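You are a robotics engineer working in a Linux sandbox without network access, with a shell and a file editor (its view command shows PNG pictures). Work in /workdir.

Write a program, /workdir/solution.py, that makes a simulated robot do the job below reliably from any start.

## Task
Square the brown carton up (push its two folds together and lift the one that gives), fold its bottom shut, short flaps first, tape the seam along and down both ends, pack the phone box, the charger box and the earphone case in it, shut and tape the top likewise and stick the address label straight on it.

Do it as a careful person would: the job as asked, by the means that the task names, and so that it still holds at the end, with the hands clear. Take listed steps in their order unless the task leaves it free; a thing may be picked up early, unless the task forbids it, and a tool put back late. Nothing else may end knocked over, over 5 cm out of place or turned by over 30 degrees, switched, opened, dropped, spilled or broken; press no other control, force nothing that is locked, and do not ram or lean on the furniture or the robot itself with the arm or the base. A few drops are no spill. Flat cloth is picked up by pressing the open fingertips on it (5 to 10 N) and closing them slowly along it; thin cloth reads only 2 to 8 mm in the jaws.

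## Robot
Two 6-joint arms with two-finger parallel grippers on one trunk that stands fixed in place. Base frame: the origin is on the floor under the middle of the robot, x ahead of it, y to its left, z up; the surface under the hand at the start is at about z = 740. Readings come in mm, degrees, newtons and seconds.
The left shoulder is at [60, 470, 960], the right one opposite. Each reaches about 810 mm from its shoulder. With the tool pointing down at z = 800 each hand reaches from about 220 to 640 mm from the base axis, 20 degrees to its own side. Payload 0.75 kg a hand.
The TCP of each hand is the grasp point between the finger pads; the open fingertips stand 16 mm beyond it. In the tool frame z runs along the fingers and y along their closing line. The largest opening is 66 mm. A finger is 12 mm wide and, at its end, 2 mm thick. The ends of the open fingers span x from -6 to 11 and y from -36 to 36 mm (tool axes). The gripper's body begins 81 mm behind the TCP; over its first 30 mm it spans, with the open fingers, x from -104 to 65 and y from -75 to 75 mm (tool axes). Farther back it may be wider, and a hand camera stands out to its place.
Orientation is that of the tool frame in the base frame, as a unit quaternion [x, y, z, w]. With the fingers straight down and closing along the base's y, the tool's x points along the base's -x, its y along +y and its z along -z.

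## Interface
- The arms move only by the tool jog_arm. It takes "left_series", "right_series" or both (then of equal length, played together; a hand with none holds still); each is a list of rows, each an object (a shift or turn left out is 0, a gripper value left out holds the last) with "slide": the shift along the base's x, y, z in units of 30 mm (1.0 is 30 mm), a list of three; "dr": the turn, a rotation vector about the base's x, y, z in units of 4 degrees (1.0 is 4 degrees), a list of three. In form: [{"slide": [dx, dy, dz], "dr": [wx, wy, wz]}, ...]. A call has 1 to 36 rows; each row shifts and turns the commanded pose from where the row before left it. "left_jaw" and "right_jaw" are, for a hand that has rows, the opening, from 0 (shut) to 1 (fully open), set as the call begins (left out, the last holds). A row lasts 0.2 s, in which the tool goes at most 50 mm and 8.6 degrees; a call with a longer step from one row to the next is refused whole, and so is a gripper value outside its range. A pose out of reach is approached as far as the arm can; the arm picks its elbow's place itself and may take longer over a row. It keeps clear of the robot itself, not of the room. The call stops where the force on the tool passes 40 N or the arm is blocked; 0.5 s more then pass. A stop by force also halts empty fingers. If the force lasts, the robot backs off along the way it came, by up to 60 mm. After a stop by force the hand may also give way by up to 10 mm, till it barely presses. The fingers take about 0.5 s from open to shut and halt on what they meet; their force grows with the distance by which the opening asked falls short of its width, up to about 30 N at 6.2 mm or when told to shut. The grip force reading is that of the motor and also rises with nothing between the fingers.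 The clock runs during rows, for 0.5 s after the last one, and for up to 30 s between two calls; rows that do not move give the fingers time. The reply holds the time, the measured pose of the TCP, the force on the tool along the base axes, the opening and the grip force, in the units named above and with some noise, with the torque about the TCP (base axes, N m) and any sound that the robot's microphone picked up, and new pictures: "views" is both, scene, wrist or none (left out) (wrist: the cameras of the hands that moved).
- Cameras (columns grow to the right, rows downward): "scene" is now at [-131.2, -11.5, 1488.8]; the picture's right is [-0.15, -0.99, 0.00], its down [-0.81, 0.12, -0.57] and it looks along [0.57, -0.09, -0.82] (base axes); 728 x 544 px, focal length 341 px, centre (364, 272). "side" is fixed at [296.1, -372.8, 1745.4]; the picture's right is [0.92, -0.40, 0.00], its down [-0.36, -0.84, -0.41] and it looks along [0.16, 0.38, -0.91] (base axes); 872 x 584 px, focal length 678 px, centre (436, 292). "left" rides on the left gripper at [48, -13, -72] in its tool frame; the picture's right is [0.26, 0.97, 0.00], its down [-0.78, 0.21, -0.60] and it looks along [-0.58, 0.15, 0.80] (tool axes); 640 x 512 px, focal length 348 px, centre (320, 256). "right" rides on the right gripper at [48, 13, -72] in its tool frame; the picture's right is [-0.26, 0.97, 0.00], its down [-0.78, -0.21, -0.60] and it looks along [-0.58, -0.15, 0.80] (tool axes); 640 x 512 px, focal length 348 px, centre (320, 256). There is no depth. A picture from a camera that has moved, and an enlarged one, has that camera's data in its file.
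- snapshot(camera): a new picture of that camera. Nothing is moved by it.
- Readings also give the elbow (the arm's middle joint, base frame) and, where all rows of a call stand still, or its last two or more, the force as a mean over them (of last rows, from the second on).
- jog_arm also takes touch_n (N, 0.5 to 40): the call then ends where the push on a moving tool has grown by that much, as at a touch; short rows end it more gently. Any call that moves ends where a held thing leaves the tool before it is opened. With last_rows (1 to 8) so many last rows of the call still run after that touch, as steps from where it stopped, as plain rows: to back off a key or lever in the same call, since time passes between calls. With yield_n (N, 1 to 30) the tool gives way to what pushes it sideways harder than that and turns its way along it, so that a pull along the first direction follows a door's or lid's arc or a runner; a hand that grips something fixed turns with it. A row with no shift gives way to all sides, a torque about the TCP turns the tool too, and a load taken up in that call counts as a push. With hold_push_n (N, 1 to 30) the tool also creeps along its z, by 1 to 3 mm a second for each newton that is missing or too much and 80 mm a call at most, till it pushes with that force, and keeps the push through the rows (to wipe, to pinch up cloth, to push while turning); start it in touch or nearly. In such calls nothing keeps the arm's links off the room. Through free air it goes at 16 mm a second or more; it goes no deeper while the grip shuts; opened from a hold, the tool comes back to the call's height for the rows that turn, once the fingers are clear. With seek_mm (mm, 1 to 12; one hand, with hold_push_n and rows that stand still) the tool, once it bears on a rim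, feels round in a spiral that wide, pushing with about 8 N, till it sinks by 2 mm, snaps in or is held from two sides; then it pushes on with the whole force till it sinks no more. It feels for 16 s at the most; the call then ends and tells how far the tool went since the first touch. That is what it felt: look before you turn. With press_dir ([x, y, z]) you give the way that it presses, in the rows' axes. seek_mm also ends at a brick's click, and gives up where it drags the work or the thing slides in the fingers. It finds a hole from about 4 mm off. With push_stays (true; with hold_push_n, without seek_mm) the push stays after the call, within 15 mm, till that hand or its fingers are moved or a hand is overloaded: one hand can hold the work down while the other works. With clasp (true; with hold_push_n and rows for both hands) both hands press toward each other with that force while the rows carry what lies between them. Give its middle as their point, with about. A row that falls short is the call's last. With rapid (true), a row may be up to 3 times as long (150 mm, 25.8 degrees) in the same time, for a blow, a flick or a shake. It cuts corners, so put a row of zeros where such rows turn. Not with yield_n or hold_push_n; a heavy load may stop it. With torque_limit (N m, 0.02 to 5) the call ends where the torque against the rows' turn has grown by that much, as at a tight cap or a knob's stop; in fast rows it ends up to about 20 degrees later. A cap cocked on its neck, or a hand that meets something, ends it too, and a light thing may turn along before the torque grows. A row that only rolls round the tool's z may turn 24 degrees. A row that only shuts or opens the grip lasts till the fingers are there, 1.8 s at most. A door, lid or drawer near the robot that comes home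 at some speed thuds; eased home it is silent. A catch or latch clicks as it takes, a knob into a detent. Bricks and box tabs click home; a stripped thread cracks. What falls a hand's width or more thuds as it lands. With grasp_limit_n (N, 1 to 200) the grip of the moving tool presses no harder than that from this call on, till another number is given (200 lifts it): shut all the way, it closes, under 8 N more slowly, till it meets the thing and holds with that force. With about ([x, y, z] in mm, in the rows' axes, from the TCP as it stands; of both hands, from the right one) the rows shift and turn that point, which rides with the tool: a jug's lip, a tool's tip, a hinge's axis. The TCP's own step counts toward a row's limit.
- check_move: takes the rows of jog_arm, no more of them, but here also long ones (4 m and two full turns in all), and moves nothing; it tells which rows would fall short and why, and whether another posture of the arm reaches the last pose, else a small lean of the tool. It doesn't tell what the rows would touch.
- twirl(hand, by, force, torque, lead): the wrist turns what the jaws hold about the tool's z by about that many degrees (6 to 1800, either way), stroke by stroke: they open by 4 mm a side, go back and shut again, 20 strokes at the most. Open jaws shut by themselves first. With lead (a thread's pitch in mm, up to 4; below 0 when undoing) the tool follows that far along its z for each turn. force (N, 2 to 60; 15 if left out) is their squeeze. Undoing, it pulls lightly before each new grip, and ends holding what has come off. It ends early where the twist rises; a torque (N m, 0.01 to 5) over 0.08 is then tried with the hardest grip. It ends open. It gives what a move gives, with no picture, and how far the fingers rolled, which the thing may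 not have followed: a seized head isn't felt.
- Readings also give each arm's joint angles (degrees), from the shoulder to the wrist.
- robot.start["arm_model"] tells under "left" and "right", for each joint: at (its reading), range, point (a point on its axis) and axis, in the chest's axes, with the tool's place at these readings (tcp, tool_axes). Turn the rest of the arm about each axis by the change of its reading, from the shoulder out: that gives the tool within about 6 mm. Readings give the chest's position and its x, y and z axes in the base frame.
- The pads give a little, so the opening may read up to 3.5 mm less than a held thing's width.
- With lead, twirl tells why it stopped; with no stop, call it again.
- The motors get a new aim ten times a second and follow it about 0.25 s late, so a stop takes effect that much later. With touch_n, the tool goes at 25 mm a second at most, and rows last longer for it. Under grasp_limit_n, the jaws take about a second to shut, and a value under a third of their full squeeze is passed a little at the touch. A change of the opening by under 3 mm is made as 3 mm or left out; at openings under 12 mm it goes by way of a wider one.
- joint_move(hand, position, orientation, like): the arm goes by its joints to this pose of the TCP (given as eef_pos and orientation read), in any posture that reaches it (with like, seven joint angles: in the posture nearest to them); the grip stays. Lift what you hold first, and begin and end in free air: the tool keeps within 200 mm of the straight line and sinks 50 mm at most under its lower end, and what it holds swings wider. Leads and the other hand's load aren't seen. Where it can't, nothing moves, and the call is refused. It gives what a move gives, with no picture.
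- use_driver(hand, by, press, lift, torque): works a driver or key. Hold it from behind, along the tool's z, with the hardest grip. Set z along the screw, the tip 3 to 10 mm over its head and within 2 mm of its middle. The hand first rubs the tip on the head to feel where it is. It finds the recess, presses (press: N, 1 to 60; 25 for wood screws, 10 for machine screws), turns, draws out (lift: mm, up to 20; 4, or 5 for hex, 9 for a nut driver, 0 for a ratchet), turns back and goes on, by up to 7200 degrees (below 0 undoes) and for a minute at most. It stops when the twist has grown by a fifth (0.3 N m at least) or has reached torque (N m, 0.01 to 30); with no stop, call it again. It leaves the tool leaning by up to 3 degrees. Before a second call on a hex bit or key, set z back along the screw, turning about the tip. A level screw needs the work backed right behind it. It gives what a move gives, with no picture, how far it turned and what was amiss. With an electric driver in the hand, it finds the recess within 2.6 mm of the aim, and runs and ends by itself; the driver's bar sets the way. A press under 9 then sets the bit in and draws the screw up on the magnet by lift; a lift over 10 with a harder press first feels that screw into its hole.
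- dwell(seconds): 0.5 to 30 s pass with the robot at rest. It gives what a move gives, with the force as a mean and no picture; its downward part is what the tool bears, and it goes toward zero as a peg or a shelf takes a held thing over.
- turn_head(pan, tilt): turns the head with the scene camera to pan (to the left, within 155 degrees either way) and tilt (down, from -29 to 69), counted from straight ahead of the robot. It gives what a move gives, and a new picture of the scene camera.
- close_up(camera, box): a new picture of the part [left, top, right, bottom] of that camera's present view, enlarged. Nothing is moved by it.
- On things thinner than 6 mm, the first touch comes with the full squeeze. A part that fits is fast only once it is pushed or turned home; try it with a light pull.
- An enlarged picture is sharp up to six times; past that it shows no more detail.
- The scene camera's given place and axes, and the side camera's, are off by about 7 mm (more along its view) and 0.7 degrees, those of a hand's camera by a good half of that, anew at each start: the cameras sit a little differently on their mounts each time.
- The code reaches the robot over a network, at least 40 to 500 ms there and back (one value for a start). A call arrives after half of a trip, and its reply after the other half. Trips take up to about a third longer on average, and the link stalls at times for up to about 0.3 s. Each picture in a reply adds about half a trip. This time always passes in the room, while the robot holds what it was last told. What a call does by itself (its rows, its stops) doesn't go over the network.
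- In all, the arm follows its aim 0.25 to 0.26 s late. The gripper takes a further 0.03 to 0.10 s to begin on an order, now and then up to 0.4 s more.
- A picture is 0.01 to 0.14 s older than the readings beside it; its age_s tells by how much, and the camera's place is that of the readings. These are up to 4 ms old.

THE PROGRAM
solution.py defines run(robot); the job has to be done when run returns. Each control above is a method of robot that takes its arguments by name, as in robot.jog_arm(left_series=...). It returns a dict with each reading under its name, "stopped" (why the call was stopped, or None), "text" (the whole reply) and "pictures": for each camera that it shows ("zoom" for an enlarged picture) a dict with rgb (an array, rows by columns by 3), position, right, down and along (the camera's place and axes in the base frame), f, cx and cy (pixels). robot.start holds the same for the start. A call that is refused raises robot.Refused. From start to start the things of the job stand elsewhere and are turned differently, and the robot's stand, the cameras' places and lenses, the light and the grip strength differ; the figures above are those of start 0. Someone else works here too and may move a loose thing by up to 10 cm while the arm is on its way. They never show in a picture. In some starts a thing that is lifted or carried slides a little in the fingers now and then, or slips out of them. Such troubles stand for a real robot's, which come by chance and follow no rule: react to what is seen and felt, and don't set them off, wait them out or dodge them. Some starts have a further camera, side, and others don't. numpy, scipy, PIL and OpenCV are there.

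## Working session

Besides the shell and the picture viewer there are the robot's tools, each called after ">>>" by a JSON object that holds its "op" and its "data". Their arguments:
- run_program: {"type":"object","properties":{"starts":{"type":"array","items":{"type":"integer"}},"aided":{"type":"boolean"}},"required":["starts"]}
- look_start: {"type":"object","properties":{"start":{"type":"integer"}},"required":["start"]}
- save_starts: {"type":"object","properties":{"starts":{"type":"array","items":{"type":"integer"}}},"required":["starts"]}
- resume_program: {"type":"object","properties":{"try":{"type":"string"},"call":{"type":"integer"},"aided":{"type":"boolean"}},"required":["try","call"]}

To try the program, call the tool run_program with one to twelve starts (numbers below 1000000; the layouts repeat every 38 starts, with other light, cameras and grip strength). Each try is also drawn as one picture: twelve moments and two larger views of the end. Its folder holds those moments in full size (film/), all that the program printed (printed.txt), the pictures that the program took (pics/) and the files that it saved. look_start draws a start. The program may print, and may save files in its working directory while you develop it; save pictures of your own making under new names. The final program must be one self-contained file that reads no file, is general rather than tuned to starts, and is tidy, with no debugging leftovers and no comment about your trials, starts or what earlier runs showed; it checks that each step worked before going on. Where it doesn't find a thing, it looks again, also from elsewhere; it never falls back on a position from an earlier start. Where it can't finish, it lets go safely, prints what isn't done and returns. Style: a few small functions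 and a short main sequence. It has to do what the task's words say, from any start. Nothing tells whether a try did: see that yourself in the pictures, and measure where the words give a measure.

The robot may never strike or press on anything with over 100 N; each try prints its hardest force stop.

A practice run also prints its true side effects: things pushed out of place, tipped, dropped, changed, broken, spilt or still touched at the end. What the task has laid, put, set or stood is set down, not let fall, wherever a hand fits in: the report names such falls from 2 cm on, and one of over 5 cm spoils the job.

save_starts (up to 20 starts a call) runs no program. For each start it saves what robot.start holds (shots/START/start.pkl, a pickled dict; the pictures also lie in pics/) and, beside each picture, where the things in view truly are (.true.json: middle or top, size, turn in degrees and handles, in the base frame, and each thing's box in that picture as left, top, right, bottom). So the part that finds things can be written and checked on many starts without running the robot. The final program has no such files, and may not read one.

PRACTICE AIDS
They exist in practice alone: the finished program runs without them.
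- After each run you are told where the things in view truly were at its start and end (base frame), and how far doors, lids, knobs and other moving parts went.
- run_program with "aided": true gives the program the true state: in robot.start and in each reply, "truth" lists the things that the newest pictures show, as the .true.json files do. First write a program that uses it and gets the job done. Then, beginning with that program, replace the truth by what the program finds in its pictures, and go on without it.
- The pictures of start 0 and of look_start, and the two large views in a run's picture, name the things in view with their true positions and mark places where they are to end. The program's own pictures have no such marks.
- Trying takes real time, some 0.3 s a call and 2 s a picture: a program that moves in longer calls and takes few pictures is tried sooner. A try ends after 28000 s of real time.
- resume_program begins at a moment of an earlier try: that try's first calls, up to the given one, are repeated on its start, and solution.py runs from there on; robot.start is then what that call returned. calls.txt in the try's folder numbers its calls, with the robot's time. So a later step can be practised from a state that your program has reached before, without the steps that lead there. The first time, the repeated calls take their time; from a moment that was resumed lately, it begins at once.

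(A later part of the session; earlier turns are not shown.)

```bash
cd /workdir && wc -l src/* && ls
```

```text
     1 src/ORDER
   426 src/core.py
   244 src/find.py
   216 src/flaps.py
    27 src/flip.py
   222 src/goods.py
    62 src/job.py
    97 src/label.py
   168 src/scene.py
   258 src/sight.py
   164 src/square.py
   342 src/tape.py
  2227 total
__pycache__
camerr.py
dev
dry.py
dryall.sh
ed.py
hd.sh
lay.py
lg.sh
mk.py
mk.sh
mont.py
ortho.py
pics
runs
shots
solution.py
src
src_125
start0
tab.py
tmp
v
x
z.sh
```

```bash
cd /workdir && cat src/core.py src/sight.py
```

```text
"""Squares a flat carton up, tapes its bottom, packs it, tapes its top and labels it."""
import math
from collections import namedtuple
from contextlib import suppress
from functools import cache, cached_property, lru_cache, partial
from itertools import combinations, islice, product

import cv2
import numpy as np
from scipy.spatial.transform import Rotation

X, Y, Z = np.eye(3)
ZERO = np.zeros(3)
TABLE = 740.0


class Trouble(Exception):
    """A step did not work out."""


class Dropped(Trouble):
    """What a hand held has slipped out of it."""


# ---------------------------------------------------------------- geometry

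# A place, an orientation, and the force that the hand is to exert there.
Pose = namedtuple('Pose', 'p R force', defaults=(ZERO,))
# A block on the table: the middle of its base, the way of its length, and its length, width and height.
Thing = namedtuple('Thing', 'centre along size')


def vec(*values):
    return np.array(values, float)


def norm(v):
    return math.hypot(*v)


def cross(a, b):
    return vec(a[1] * b[2] - a[2] * b[1], a[2] * b[0] - a[0] * b[2], a[0] * b[1] - a[1] * b[0])


def unit(v):
    return np.asarray(v, float) / norm(v)


def sin(degrees):
    return math.sin(math.radians(degrees))


def cos(degrees):
    return math.cos(math.radians(degrees))


def wrap(degrees, period=360):
    return (degrees + period / 2) % period - period / 2


def level(yaw):
    """The horizontal direction with this yaw."""
    return vec(cos(yaw), sin(yaw), 0)


def compass(count):
    """Horizontal directions all round."""
    angles = (np.arange(count) + 0.5) * 2 * math.pi / count
    return np.c_[np.cos(angles), np.sin(angles), 0 * angles]


def yaw_of(v):
    return math.degrees(math.atan2(v[1], v[0]))


def at_height(p, z):
    return vec(p[0], p[1], z)


def rotation(degrees):
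    return cv2.Rodrigues(np.radians(degrees))[0]


def turn(axis, degrees):
    return rotation(unit(axis) * degrees)


def turn_between(a, b):
    """Rotation vector in degrees that takes orientation a to b."""
    return np.degrees(Rotation.from_matrix(b @ a.T).as_rotvec())


def frame(z, x=None, y=None):
    """The orientation with this z axis whose x or y axis is nearest to the one given."""
    z = unit(z)
    x = unit(cross(cross(z, x) if y is None else y, z))
    return np.c_[x, cross(z, x), z]


def blend(a, b, s):
    return Pose(a.p + s * (b.p - a.p), rotation(turn_between(a.R, b.R) * s) @ a.R, a.force + s * (b.force - a.force))


def shifted(pose, shift, force=ZERO):
    return Pose(pose.p + shift, pose.R, force)


def distances(points, thing):
    """How far points are from a thing."""
    local = (points - thing.centre) @ np.c_[thing.along, cross(Z, thing.along), Z]
    beyond = np.c_[np.abs(local[:, :2]) - np.divide(thing.size[:2], 2), local[:, 2] - thing.size[2]]
    return np.linalg.norm(np.maximum(beyond, 0), axis=1) + np.minimum(beyond.max(1), 0)


# ---------------------------------------------------------------- arms

SHOULDER = vec(60, -470, 960)       # of the right arm; the left one is its mirror image
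UPPER_ARM, FOREARM, HAND, ELBOW_SET = 305.9, 300.0, 200.0, 11.31
JOINT_LOW = vec(-173, -102, 28, -176, 4, -176)      # the wrist is never taken through its stretched posture
JOINT_HIGH = vec(173, 68, 176, 176, 124, 176)
STIFFNESS = vec(1.5, 3.8, 3.4, 0.9, 1.8, 0.17) * 1000       # N mm per degree
FRICTION = vec(0.1, 0.62, 0.45, 0.2, 0.26, 0.2)             # degrees by which a moving joint trails
SAG = 7.6                                                   # N of its own weight that the arm does not make up for
FINGERTIPS = Pose(vec(0, 0, 16), np.eye(3))
# The hand as groups of balls (x, y, z in the tool frame, and radius): rail and wrist, camera, bracket; and one shut finger.
HAND_PARTS = [np.array([(x, y, -85, 16) for x in (-7, 7) for y in (-62, -31, 0, 31, 62)] + [(0, 0, -122, 28), (0, 0, -160, 36), (0, 0, -200, 34)]),
              np.array([(54, 0, -82, 22), (25, 0, -95, 14)]), np.array([(-90, -10, -117, 24), (-90, 10, -117, 24), (-45, 0, -112, 24)])]
FINGER_BALLS = np.array([(x * (0.35 * back + 1), 0.34 * back, 16 - back, 3 + back / 25) for back in (2, 20, 40, 64) for x in (-1, 0, 1)])


class Arm:
    """Kinematics of one arm, and the aims that make its soft joints follow a path and press as asked.

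    Poses are those of the working frame: the fingertips, or the part of a held thing that does the work.
    """

    def __init__(self, name):
        self.name = name
        self.side = 1 if name == 'left' else -1
        self.mirror = np.diag([1.0, -self.side, 1.0])
        self.camera = Camera(name, self)
        self.work, self.load, self.cargo = FINGERTIPS, 0.0, []
        self.force = ZERO
        self.offsets = np.zeros(6)      # true joint angles less their readings
        self.way = np.zeros(6)
        self.leads = np.array([-FRICTION, FRICTION])
        self.joints = self.goal = self.aim = self.width = None

    def tcp(self, q):
        upper, fore = 90 - q[1] - ELBOW_SET, 90 - q[1] - q[2]
        wrist = (level(q[0]) * (UPPER_ARM * cos(upper) + FOREARM * cos(fore))
                 + Z * (UPPER_ARM * sin(upper) + FOREARM * sin(fore)))
        T = rotation(Z * q[0]) @ rotation(Y * -fore) @ rotation(X * q[3]) @ rotation(Y * q[4]) @ rotation(X * q[5])
        R = np.c_[-T[:, 2], T[:, 1], T[:, 0]]
        return Pose(self.mirror @ (SHOULDER + wrist + HAND * R[:, 2]), self.mirror @ R @ self.mirror)

    def pose_at(self, q):
        p, R, _ = self.tcp(q)
        return Pose(p + R @ self.work.p, R @ self.work.R)

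    @property
    def pose(self):
        """Where the working frame is."""
        return self.pose_at(self.joints)

    @property
    def target(self):
        """Where the working frame was last sent."""
        return self.pose_at(self.goal)._replace(force=self.force)

    @property
    def busy(self):
        """Whether the hand holds something, or holds it down."""
        return bool(self.load) or self.force.any()

    def hold(self, pose, weight, cargo):
        """Makes the frame of a held thing, which is at this pose, the working frame; cargo is its balls in that frame."""
        p, R, _ = self.tcp(self.joints)
        self.work, self.load, self.cargo = Pose(R.T @ (pose.p - p), R.T @ pose.R), weight, cargo

    def holding_at(self, pose):
        """The working frame's pose when the fingertips are at this one."""
        return Pose(pose.p + pose.R @ (self.work.p - FINGERTIPS.p), pose.R @ self.work.R)

    def release(self):
        self.work, self.load, self.cargo = FINGERTIPS, 0.0, []

    def posture(self, pose):
        """The joint angles that put the working frame at this pose; None if there are none."""
        R = pose.R @ self.work.R.T
        wrist = self.mirror @ (pose.p - R @ self.work.p - HAND * R[:, 2]) - SHOULDER
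        span, out = norm(wrist), norm(wrist[:2])
        if not 60 < span < UPPER_ARM + FOREARM:
            return None
        upper = math.atan2(wrist[2], out) + math.acos((UPPER_ARM ** 2 + span ** 2 - FOREARM ** 2) / (2 * UPPER_ARM * span))
        fore = math.degrees(math.atan2(wrist[2] - UPPER_ARM * math.sin(upper), out - UPPER_ARM * math.cos(upper)))
        q1, q2 = yaw_of(wrist), 90 - math.degrees(upper) - ELBOW_SET
        R = self.mirror @ R @ self.mirror
        T = rotation(Y * fore) @ rotation(Z * -q1) @ np.c_[R[:, 2], R[:, 1], -R[:, 0]]
        q = vec(q1, q2, 90 - fore - q2, yaw_of((-T[2, 0], T[1, 0])), math.degrees(math.acos(np.clip(T[0, 0], -1, 1))),
                yaw_of((T[0, 2], T[0, 1])))
        return q if np.all(q - self.offsets > JOINT_LOW) and np.all(q - self.offsets < JOINT_HIGH) else None

    def solve(self, pose, near=None):
        q = self.posture(pose)
        if q is None or near is not None and np.abs(q - near).max() > 50:
            raise Trouble(f'the {self.name} hand cannot reach {np.round(pose.p)}')
        return q

    def reaches(self, pose):
        """Whether the arm gets there with its elbow well bent and its wrist off its limits."""
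        q = self.posture(pose)
        return q is not None and q[2] > 48 and q[4] > 13 and np.abs(q[[3, 5]]).max() < 162

    def homeward(self, point):
        """The horizontal direction from a point to the shoulder."""
        return unit(at_height(self.mirror @ SHOULDER - point, 0))

    def raised(self, pose, height):
        """A pose this far above another, tipped toward the shoulder if it can't be reached otherwise."""
        axis = cross(Z, self.homeward(pose.p))
        poses = [Pose(pose.p + height * Z, turn(axis, lean) @ pose.R) for lean in range(0, 45, 4)]
        return next(filter(self.reaches, poses), poses[0])

    def hand_balls(self, pose, opening):
        """The groups of balls (middles, radii) that make up the hand at this pose, with its fingers that far apart."""
        fingers = [(FINGER_BALLS + (0, opening / 2, 0, 0)) * (1, side, 1, 1) for side in (-1, 1)]
        return [(pose.p + (part[:, :3] - self.work.p) @ self.work.R @ pose.R.T, part[:, 3]) for part in HAND_PARTS + fingers]

    def clearance(self, pose, things, opening):
        """The least room between things and the hand with what it holds."""
        cargo = [([pose.p + pose.R @ middle], [radius]) for middle, radius in self.cargo]
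        middles, radii = map(np.concatenate, zip(*self.hand_balls(pose, opening), *cargo))
        return min([(distances(middles, thing) - radii).min() for thing in things], default=math.inf)

    def limbs(self):
        """The arm as it stands, in groups of balls whose hulls hold it."""
        q, hand = self.joints, self.hand_balls(self.pose, self.width)
        elbow = self.mirror @ (SHOULDER + UPPER_ARM * (level(q[0]) * sin(q[1] + ELBOW_SET) + Z * cos(q[1] + ELBOW_SET)))
        return [(middles, radii + 3) for middles, radii in hand] + [(np.array([hand[0][0][-1], elbow]), vec(38, 55)),
                                                                   (np.array([elbow, self.mirror @ SHOULDER]), vec(55, 55))]

    def levers(self, q, point):
        """Shift in mm, per radian of each joint, of a point fixed in the tool frame."""
        places = [self.tcp(q + 0.01 * step) for step in np.vstack([np.zeros(6), np.eye(6)])]
        places = np.array([p + R @ point for p, R, _ in places])
        return (places[1:] - places[0]) / math.radians(0.01)

    def lead_to(self, q, force):
        """The aim for the next row: ahead of q by what friction, weight and the wanted force take up."""
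        step = q - self.goal
        self.way = np.clip(self.way + step / 0.08, -1, 1)
        self.goal, self.force = q, force
        torque = self.levers(q, vec(0, 0, -0.7 * HAND))[:, 2] * SAG
        if self.load or force.any():
            torque += self.levers(q, self.work.p) @ force + self.levers(q, self.work.p / 2)[:, 2] * self.load
        return self.tcp(q - self.offsets + (self.leads * [1 - self.way, 1 + self.way]).sum(0) / 2 + torque / STIFFNESS)

    def learn(self):
        """Takes from what the joints are off by, in free air, how far ahead their aims have to be."""
        error = self.goal - self.joints
        self.leads = self.leads + error * np.array([self.way < -0.5, self.way > 0.5])
        self.leads = np.clip(self.leads, -3 * FRICTION - 0.5, 3 * FRICTION + 0.5)
        self.way = np.where(np.abs(error) > 0.1, np.sign(error), self.way)

    def set_offsets(self, offsets):
        self.joints, self.goal = self.joints + offsets - self.offsets, self.goal + offsets - self.offsets
        self.offsets = offsets

    def lag(self):
        """How far the working frame is short of where it was sent."""
        return self.target.p - self.pose.p


def row_count(a, b, mm, degrees):
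    return max(1, math.ceil(max(norm(b.p - a.p) / mm, norm(turn_between(a.R, b.R)) / degrees,
                                norm(b.force - a.force) / 3) - 1e-6))


class Rig:
    """The robot, with moves along poses for one arm or both."""

    def __init__(self, robot):
        self.robot = robot
        self.left, self.right = self.arms = Arm('left'), Arm('right')
        self.head = Camera('scene')
        self.heard = []
        self.scene = Scene()
        self.read(robot.start)
        for arm in self.arms:
            self.restart(arm)
            arm.aim = Pose(arm.aim.p + 8 * Z, frame(-Z, y=Y))

    def read(self, reply):
        for arm in self.arms:
            if arm.name + '_width' in reply:
                arm.joints = np.delete(vec(*reply[arm.name + '_joint angles']), 2) + arm.offsets
                arm.width = reply[arm.name + '_width']
        for line in reply['text'].split('\n'):
            if line.startswith('heard:'):
                self.heard += line[6:].replace(',', ' ').split()
        return reply

    def call(self, control, **arguments):
        try:
            return self.read(getattr(self.robot, control)(**arguments))
        except self.robot.Refused as refusal:
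            raise Trouble(f'{control} was refused: {refusal}')

    @staticmethod
    def restart(arm):
        """After a stop the controller goes on from where the arm is."""
        arm.goal, arm.aim, arm.force = arm.joints, arm.tcp(arm.joints - arm.offsets), ZERO
        arm.way = np.zeros(6)

    def move(self, paths, speed=25, jaws=None, rest=0, **options):
        """Takes the arms along their paths, {arm: pose or poses}, in step; speed is in mm a row."""
        paths = {arm: [path] if isinstance(path, Pose) else list(path) for arm, path in paths.items()}
        here = {arm: arm.target for arm in paths}
        tracks = {arm: [(arm.goal, arm.force)] for arm in paths}
        for i in range(max(map(len, paths.values()))):
            there = {arm: path[min(i, len(path) - 1)] for arm, path in paths.items()}
            rows = max(row_count(here[arm], there[arm], speed, min(6, 2 + speed / 5)) for arm in paths)
            for arm, track in tracks.items():
                for row in range(1, rows + 1):
                    pose = blend(here[arm], there[arm], row / rows)
                    track.append((arm.solve(pose, near=track[-1][0]), pose.force))
            here = there
        self.play({arm: track[1:] + track[-1:] * rest for arm, track in tracks.items()}, jaws, **options)

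    def route(self, arm, pose, opening):
        """Joint angles, a row apart, on the lowest way to a pose that keeps the hand off the obstacles."""
        def room(q):
            return arm.clearance(arm.pose_at(q), obstacles, opening)

        end, obstacles, routes = arm.solve(pose), self.scene.obstacles(), []
        for height in (0, 40, 80, 130, 190):
            try:
                stops = [arm.goal] + [arm.solve(arm.raised(arm.pose_at(q), height)) for q in (arm.goal, end) if height] + [end]
            except Trouble:
                break
            route = [a + (b - a) * s for a, b in zip(stops, stops[1:])
                     for s in np.linspace(0, 1, 2 + int(np.abs((b - a) / vec(4, 4, 4, 7, 7, 8)).max()))[1:]]
            routes.append((min(map(room, route)), route))
            if routes[-1][0] > min(25, room(arm.goal) - 2, room(end) - 2):
< truncated lines 346-404 >
...se

    def grip(self, arm, opening, **options):
        """Sets the opening in mm and gives the fingers time."""
        self.play({arm: [(arm.goal, arm.force)] * 4}, {arm: opening}, **options)

    def retire(self, *arms):
        """Takes the hands that are not busy up and aside, out of the head's view of the table."""
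        homes = {arm: Pose(vec(280, 520 * arm.side, 1060), frame(-Z, x=-X)) for arm in arms or self.arms if not arm.busy}
        away = {arm: home for arm, home in homes.items() if norm(arm.target.p - home.p) > 5}
        if away:
            self.swing(away)

    def wait(self, seconds):
        parts = math.ceil(seconds / 30)
        for _ in range(parts):
            self.call('dwell', seconds=seconds / parts)


def leaning(toward, lean, x=None, y=None):
    """Fingers down, with the hand tipped toward this horizontal direction."""
    return frame(-Z * cos(lean) - toward * sin(lean), x=x, y=y)

# ---------------------------------------------------------------- cameras

# The right hand's camera in its tool frame, and a block round one finger.
HAND_CAMERA = Pose(vec(48, 13, -72), frame(vec(-0.58, -0.15, 0.8), x=vec(-0.26, 0.97, 0)))
FINGER = np.array([(x * way, y, z) for way in (1, -1) for x, y, z in
                   ((8, -2, 18), (8, 5, 18), (16, 14, -8), (26, 42, -45), (26, -2, -45), (26, -2, -75), (26, 42, -75))], float)
DIRECTIONS = np.arange(0, 180, 15)
# A picture with the camera that took it, the readings of the camera's arm, and the limbs of the others.
Shot = namedtuple('Shot', 'camera picture joints width limbs')


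class Camera:
    """The head's camera or a hand's, and by how much it is off from where it is said to be."""

    def __init__(self, name, arm=None):
        self.name, self.arm = name, arm
        self.spread = vec(4, 4, 4, 0.4, 0.4, 0.4, 1.5, 0.5, 0.5, 3, 3, 3) if arm else vec(10, 10, 10, 0.7, 0.7, 0.7)
        self.errors = 0 * self.spread       # shift and turn on the mount, then the offsets of the arm's joints
        self.whole = None

    def shot(self, rig, picture):
        readings = (self.arm.joints - self.arm.offsets, self.arm.width) if self.arm else (None, None)
        return Shot(self, picture, *readings, [limb for arm in rig.arms if arm is not self.arm for limb in arm.limbs()])

    def pose(self, shot, errors):
        """Where the camera truly was for a shot."""
        p, R = vec(*shot.picture['position']), frame(shot.picture['along'], x=shot.picture['right'])
        if not self.arm:
            return Pose(p + errors[:3], rotation(errors[3:]) @ R)
        read, true = self.arm.tcp(shot.joints), self.arm.tcp(shot.joints + errors[6:])
        return Pose(true.p + true.R @ (read.R.T @ (p - read.p) + errors[:3]), true.R @ rotation(errors[3:6]) @ read.R.T @ R)

    def aiming(self, place, point, roll=0.0):
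        """The fingertips' pose that has this hand's camera at place, looking at point."""
        mirror = self.arm.mirror
        mount = mirror @ HAND_CAMERA.R @ np.diag([mirror[1, 1], 1, 1])
        R = frame(point - place, y=Z) @ turn(Z, roll) @ mount.T
        return Pose(place + R @ (FINGERTIPS.p - mirror @ HAND_CAMERA.p), R)


class View:
    """A picture, placed in the room."""

    def __init__(self, shot):
        self.shot, self.rgb, self.f = shot, shot.picture['rgb'], shot.picture['f']
        self.centre = vec(shot.picture['cx'], shot.picture['cy']) - 0.5
        self.p, self.R, _ = shot.camera.pose(shot, shot.camera.errors)
        self.blurred = {}

    def without(self, thing):
        """The same view, with what a thing covers left out."""
        corners = np.array(list(product((-0.5, 0.5), (-0.5, 0.5), (0, 1)))) * thing.size
        corners = thing.centre + corners @ np.array([thing.along, cross(Z, thing.along), Z])
        return View(self.shot._replace(limbs=self.shot.limbs + [(corners, np.ones(8))]))

    def pixels(self, points):
        local = (points - self.p) @ self.R
        return local[..., :2] / np.maximum(local[..., 2:], 1) * self.f + self.centre

    def rays(self, pixels):
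        """Unit directions, in the camera's axes, through these pixels."""
        rays = np.c_[(pixels - self.centre) / self.f, np.ones(len(pixels))]
        return rays / np.linalg.norm(rays, axis=1, keepdims=True)

    @cached_property
    def free(self):
        """Where the robot is not in the picture."""
        free, arm = np.ones(self.rgb.shape[:2], np.uint8), self.shot.camera.arm
        hulls = [(middles + compass(10)[:, None] @ frame(middles[0] - self.p, x=self.R[:, 0]).T * radii[:, None]).reshape(-1, 3)
                 for middles, radii in self.shot.limbs]
        for side in (1, -1) if arm else ():
            p, R, _ = arm.tcp(self.shot.joints + arm.offsets)
            hulls.append(p + ((FINGER + Y * self.shot.width / 2) * (1, side, 1)) @ R.T)
        for corners in hulls:
            if ((corners - self.p) @ self.R[:, 2]).mean() > 0:
                cv2.fillConvexPoly(free, cv2.convexHull(np.int32(np.clip(self.pixels(corners), -2e4, 2e4))), 0)
        return free

    @cached_property
    def features(self):
        """Rays through marked spots, and what these spots look like."""
        grey = np.log(cv2.cvtColor(self.rgb, cv2.COLOR_RGB2GRAY) + np.float32(12))
        even = np.uint8(np.clip(128 + 110 * (grey - cv2.GaussianBlur(grey, (0, 0), 25)), 0, 255))
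        spots, looks = cv2.SIFT_create(1200, contrastThreshold=0.02, enable_precise_upscale=True,
                                       ).detectAndCompute(even, cv2.erode(self.free, np.ones((9, 9))))
        if len(spots) < 10:
            return np.zeros((0, 3)), np.zeros((0, 128))
        return self.rays(np.array([spot.pt for spot in spots])), np.sqrt(looks / looks.sum(1, keepdims=True))

    @cached_property
    def ridges(self):
        """For each of the directions, how clearly an edge runs that way through each pixel: from 0 to 1."""
        image = cv2.GaussianBlur(np.float32(self.rgb), (0, 0), 0.9)
        dx, dy = cv2.Sobel(image, -1, 1, 0), cv2.Sobel(image, -1, 0, 1)
        slopes = (cv2.filter2D(dy * cos(angle) - dx * sin(angle), -1, streak(angle, 5)) for angle in DIRECTIONS)
        strengths = np.array([cv2.transform(slope * slope, np.ones((1, 3))) for slope in slopes])
        usual = np.exp(cv2.GaussianBlur(np.log(strengths.mean(0) + 4), (0, 0), 14))
        crests = [strength >= cv2.dilate(strength, np.uint8(streak(angle + 90, 1) > 0.1)) for strength, angle in zip(strengths, DIRECTIONS)]
        return (crests & (strengths > 0.6 * strengths.max(0))) * self.free * strengths / (strengths + 7 * usual)

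    def nearness(self, reach):
        """The ridges, spread over about this many pixels, less what is found by chance."""
        reach = max(1, round(reach))
        if reach not in self.blurred:
            disc = cv2.getStructuringElement(cv2.MORPH_ELLIPSE, (reach // 2 * 2 + 1,) * 2)
            maps = [cv2.GaussianBlur(cv2.dilate(cv2.blur(ridge, (3, 3)) * 3 if reach > 2 else ridge, disc), (0, 0), reach / 2.5) for ridge in self.ridges]
            self.blurred[reach] = np.pad([near - cv2.blur(near, (8 * reach + 1,) * 2) for near in maps], ((0, 0), (1, 1), (1, 1))).astype(np.float16)
        return self.blurred[reach]

    def trace(self, points, ways):
        """The pixels of points on edges, and the unit directions in which these edges run there."""
        pixels = self.pixels(points)
        ways = self.pixels(points + ways) - pixels
        return pixels, ways / (np.linalg.norm(ways, axis=-1, keepdims=True) + 1e-9)

    def sample(self, maps, pixels, ways):
        """The values of a padded stack of maps, one for each direction."""
        which = np.rint(np.arctan2(ways[..., 1], ways[..., 0]) / math.pi * len(DIRECTIONS)).astype(int) % len(DIRECTIONS)
        column, row = (np.clip(pixels[..., i] + 1.5, 0, maps.shape[2 - i] - 1).astype(int) for i in (0, 1))
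        return maps[which, row, column].astype(np.float32)

    def shows(self, points):
        pixels = np.rint(np.clip(self.pixels(points), -1, self.rgb.shape[1::-1])).astype(int) + 1
        return np.pad(self.free, 1)[pixels[..., 1], pixels[..., 0]] > 0


def streak(angle, reach):
    """A kernel that averages along a line."""
    x, y = np.meshgrid(*[np.arange(-reach, reach + 1)] * 2)
    kernel = np.maximum(0, 1 - np.abs(y * cos(angle) - x * sin(angle))) * (np.hypot(x, y) < reach + 0.5)
    return np.float32(kernel / kernel.sum())


def look(rig, camera):
    """All that a camera sees."""
    camera.whole = camera.shot(rig, rig.call('snapshot', camera=camera.name)['pictures'][camera.name])
    return View(camera.whole)


def look_at(rig, camera, point, radius):
    """What a camera sees within about this radius of a point, enlarged."""
    whole = View(camera.whole) if camera.whole and not camera.arm else look(rig, camera)
    size = vec(*whole.rgb.shape[1::-1])
    half = np.clip(radius * whole.f / norm(point - whole.p) / size[0], 1 / 12, 1 / 2) * size
    if half[0] > 0.4 * size[0] and camera.arm:
        return whole
    middle = np.clip(whole.pixels(point), half, size - half)
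    box = [int(round(value)) for value in (*(middle - half), *(middle + half))]
    return View(camera.shot(rig, rig.call('close_up', camera=camera.name, box=box)['pictures']['zoom']))


# ---------------------------------------------------------------- calibration

def matches(a, b):
    """Pairs of rays with which two views see the same spots."""
    (rays_a, looks_a), (rays_b, looks_b) = a.features, b.features
    if not len(rays_a) or not len(rays_b) or norm(a.p - b.p) < 20:
        return np.zeros((0, 6))
    alike = looks_a @ looks_b.T
    partner, (second, best) = alike.argmax(1), np.partition(alike, -2, axis=1)[:, -2:].T
    sure = (alike.argmax(0)[partner] == np.arange(len(partner))) & (1 - best < 0.64 * (1 - second))
    pairs = np.c_[rays_a[sure], rays_b[partner[sure]]]
    pairs = pairs[np.abs(miss(b.p - a.p, pairs[:, :3] @ a.R.T, pairs[:, 3:] @ b.R.T)) < 12]
    if len(pairs) < 14:
        return pairs[:0]
    agree = cv2.findEssentialMat(pairs[:, :2] / pairs[:, 2:3], pairs[:, 3:5] / pairs[:, 5:], np.eye(3), cv2.RANSAC, 0.999, 0.003)[1]
    agree = np.zeros(len(pairs), bool) if agree is None else agree.ravel() > 0
    return pairs[agree] if agree.sum() > max(12, 0.4 * len(pairs)) else pairs[:0]


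def miss(baseline, rays_a, rays_b):
    """By how many degrees pairs of rays from two places fail to meet."""
    scale = np.sqrt((np.cross(baseline, rays_a) ** 2 + np.cross(baseline, rays_b) ** 2).sum(-1) + 1e-6)
    return np.degrees((baseline * np.cross(rays_a, rays_b)).sum(-1) / scale)


def fit(residuals, start, spread, scales):
    """Robust least squares, less tolerant with each scale, for values that lie within about spread of start.

    Gives the values, and how uncertain they still are.
    """
    values = start
    for scale in scales:
        now = residuals(values)
        slopes = np.array([residuals(values + step) - now for step in np.diag(spread * 1e-3)]) * 1e3
        weighted = slopes / (1 + (now / scale) ** 2) ** 2 / scale ** 2
        covariance = np.linalg.inv(weighted @ slopes.T + np.eye(len(start)))
        values = values - spread * (covariance @ (weighted @ now + (values - start) / spread))
    return values, spread * np.sqrt(np.diag(covariance))


def fit_cameras(cameras, views):
    """Finds the errors of cameras and joints that make the views agree; tells how uncertain the wrists still are, in degrees."""
    found = [(i, j, matches(views[i], views[j])[:120]) for i, j in combinations(range(len(views)), 2)]
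    first, second = np.repeat([(i, j) for i, j, _ in found], [len(pairs) for _, _, pairs in found], axis=0).T
    pairs = np.vstack([pairs for _, _, pairs in found])
    spread = np.concatenate([camera.spread for camera in cameras])

    def errors_in(values):
        return dict(zip(cameras, np.split(values, np.cumsum([len(camera.spread) for camera in cameras]))))

    def misses(values):
        errors = errors_in(values)
        poses = [view.shot.camera.pose(view.shot, errors[view.shot.camera]) for view in views]
        p, R = np.array([pose.p for pose in poses]), np.array([pose.R for pose in poses])
        return miss(p[second] - p[first], np.einsum('nij,nj->ni', R[first], pairs[:, :3]), np.einsum('nij,nj->ni', R[second], pairs[:, 3:]))

    values, doubt = fit(misses, 0 * spread, spread, (5, 4, 2, 1, 0.5, 0.3, 0.2, 0.15, 0.15))
    for camera, errors in errors_in(values).items():
        camera.errors = errors
        if camera.arm:
            camera.arm.set_offsets(errors[6:])
    return max(doubts[9:11].max() for camera, doubts in errors_in(doubt).items() if camera.arm)


def calibration_poses(arm):
    """Varied poses, high over the table, from which a hand's camera sees the printed things at the back."""
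    draw = np.random.default_rng(0).uniform
    while True:
        place = vec(draw(250, 520), 140 * arm.side - 110 + draw(-190, 190), draw(940, 1120))
        point = vec(draw(520, 700), 110 * arm.side - 70 + draw(-200, 200), 800)
        pose = arm.camera.aiming(place, point, draw(-150, 150))
        q = arm.posture(pose)
        if (q is not None and q[2] > 55 and q[4] > 22 and np.abs(q[[3, 5]]).max() < 135 and pose.p[0] < 520
                and arm.clearance(pose, [Thing(TABLE * Z, X, (2000, 2000, 100))], 66) > 45):
            yield pose


def calibrate(rig):
    """Learns from pictures how far the joints' readings and the cameras' places are off."""
    rig.retire()
    rig.head.whole = rig.head.shot(rig, rig.call('turn_head', pan=-11, tilt=52)['pictures']['scene'])
    views = [look_at(rig, rig.head, point, 290) for point in (vec(680, -260, 830), vec(640, 200, 810), vec(420, 60, TABLE))]
    poses = {arm: calibration_poses(arm) for arm in rig.arms}
    for count in (10, 8):
        for arm in rig.arms:
            for pose in sorted(islice(poses[arm], count), key=lambda pose: arm.solve(pose)[5]):
                rig.swing({arm: pose})
                views.append(look(rig, arm.camera))
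            rig.retire(arm)
        doubt = fit_cameras([rig.head, rig.left.camera, rig.right.camera], views)
        if doubt < 0.15:
            return
    raise Trouble('the cameras show too little to calibrate the arms')


def views_of(rig, point, radius):
    """Ever more views of a place: the head's with the free hands out of the way, a wider one, then these hands' own, too."""
    rig.retire()
    yield [look_at(rig, rig.head, point, radius)]
    views = [look_at(rig, rig.head, point, 1.3 * radius)]
    yield views
    for arm in sorted((arm for arm in rig.arms if not arm.busy), key=lambda arm: -arm.side * point[1]):
        place = point + arm.homeward(point) * max(170, norm(arm.mirror @ SHOULDER - point) - 470)
        rig.swing({arm: arm.camera.aiming(at_height(place, 1120), point)}, jaws={arm: 66})
        views = views + [look(rig, arm.camera)]
        rig.retire(arm)
        yield from (views, views[-1:])
```

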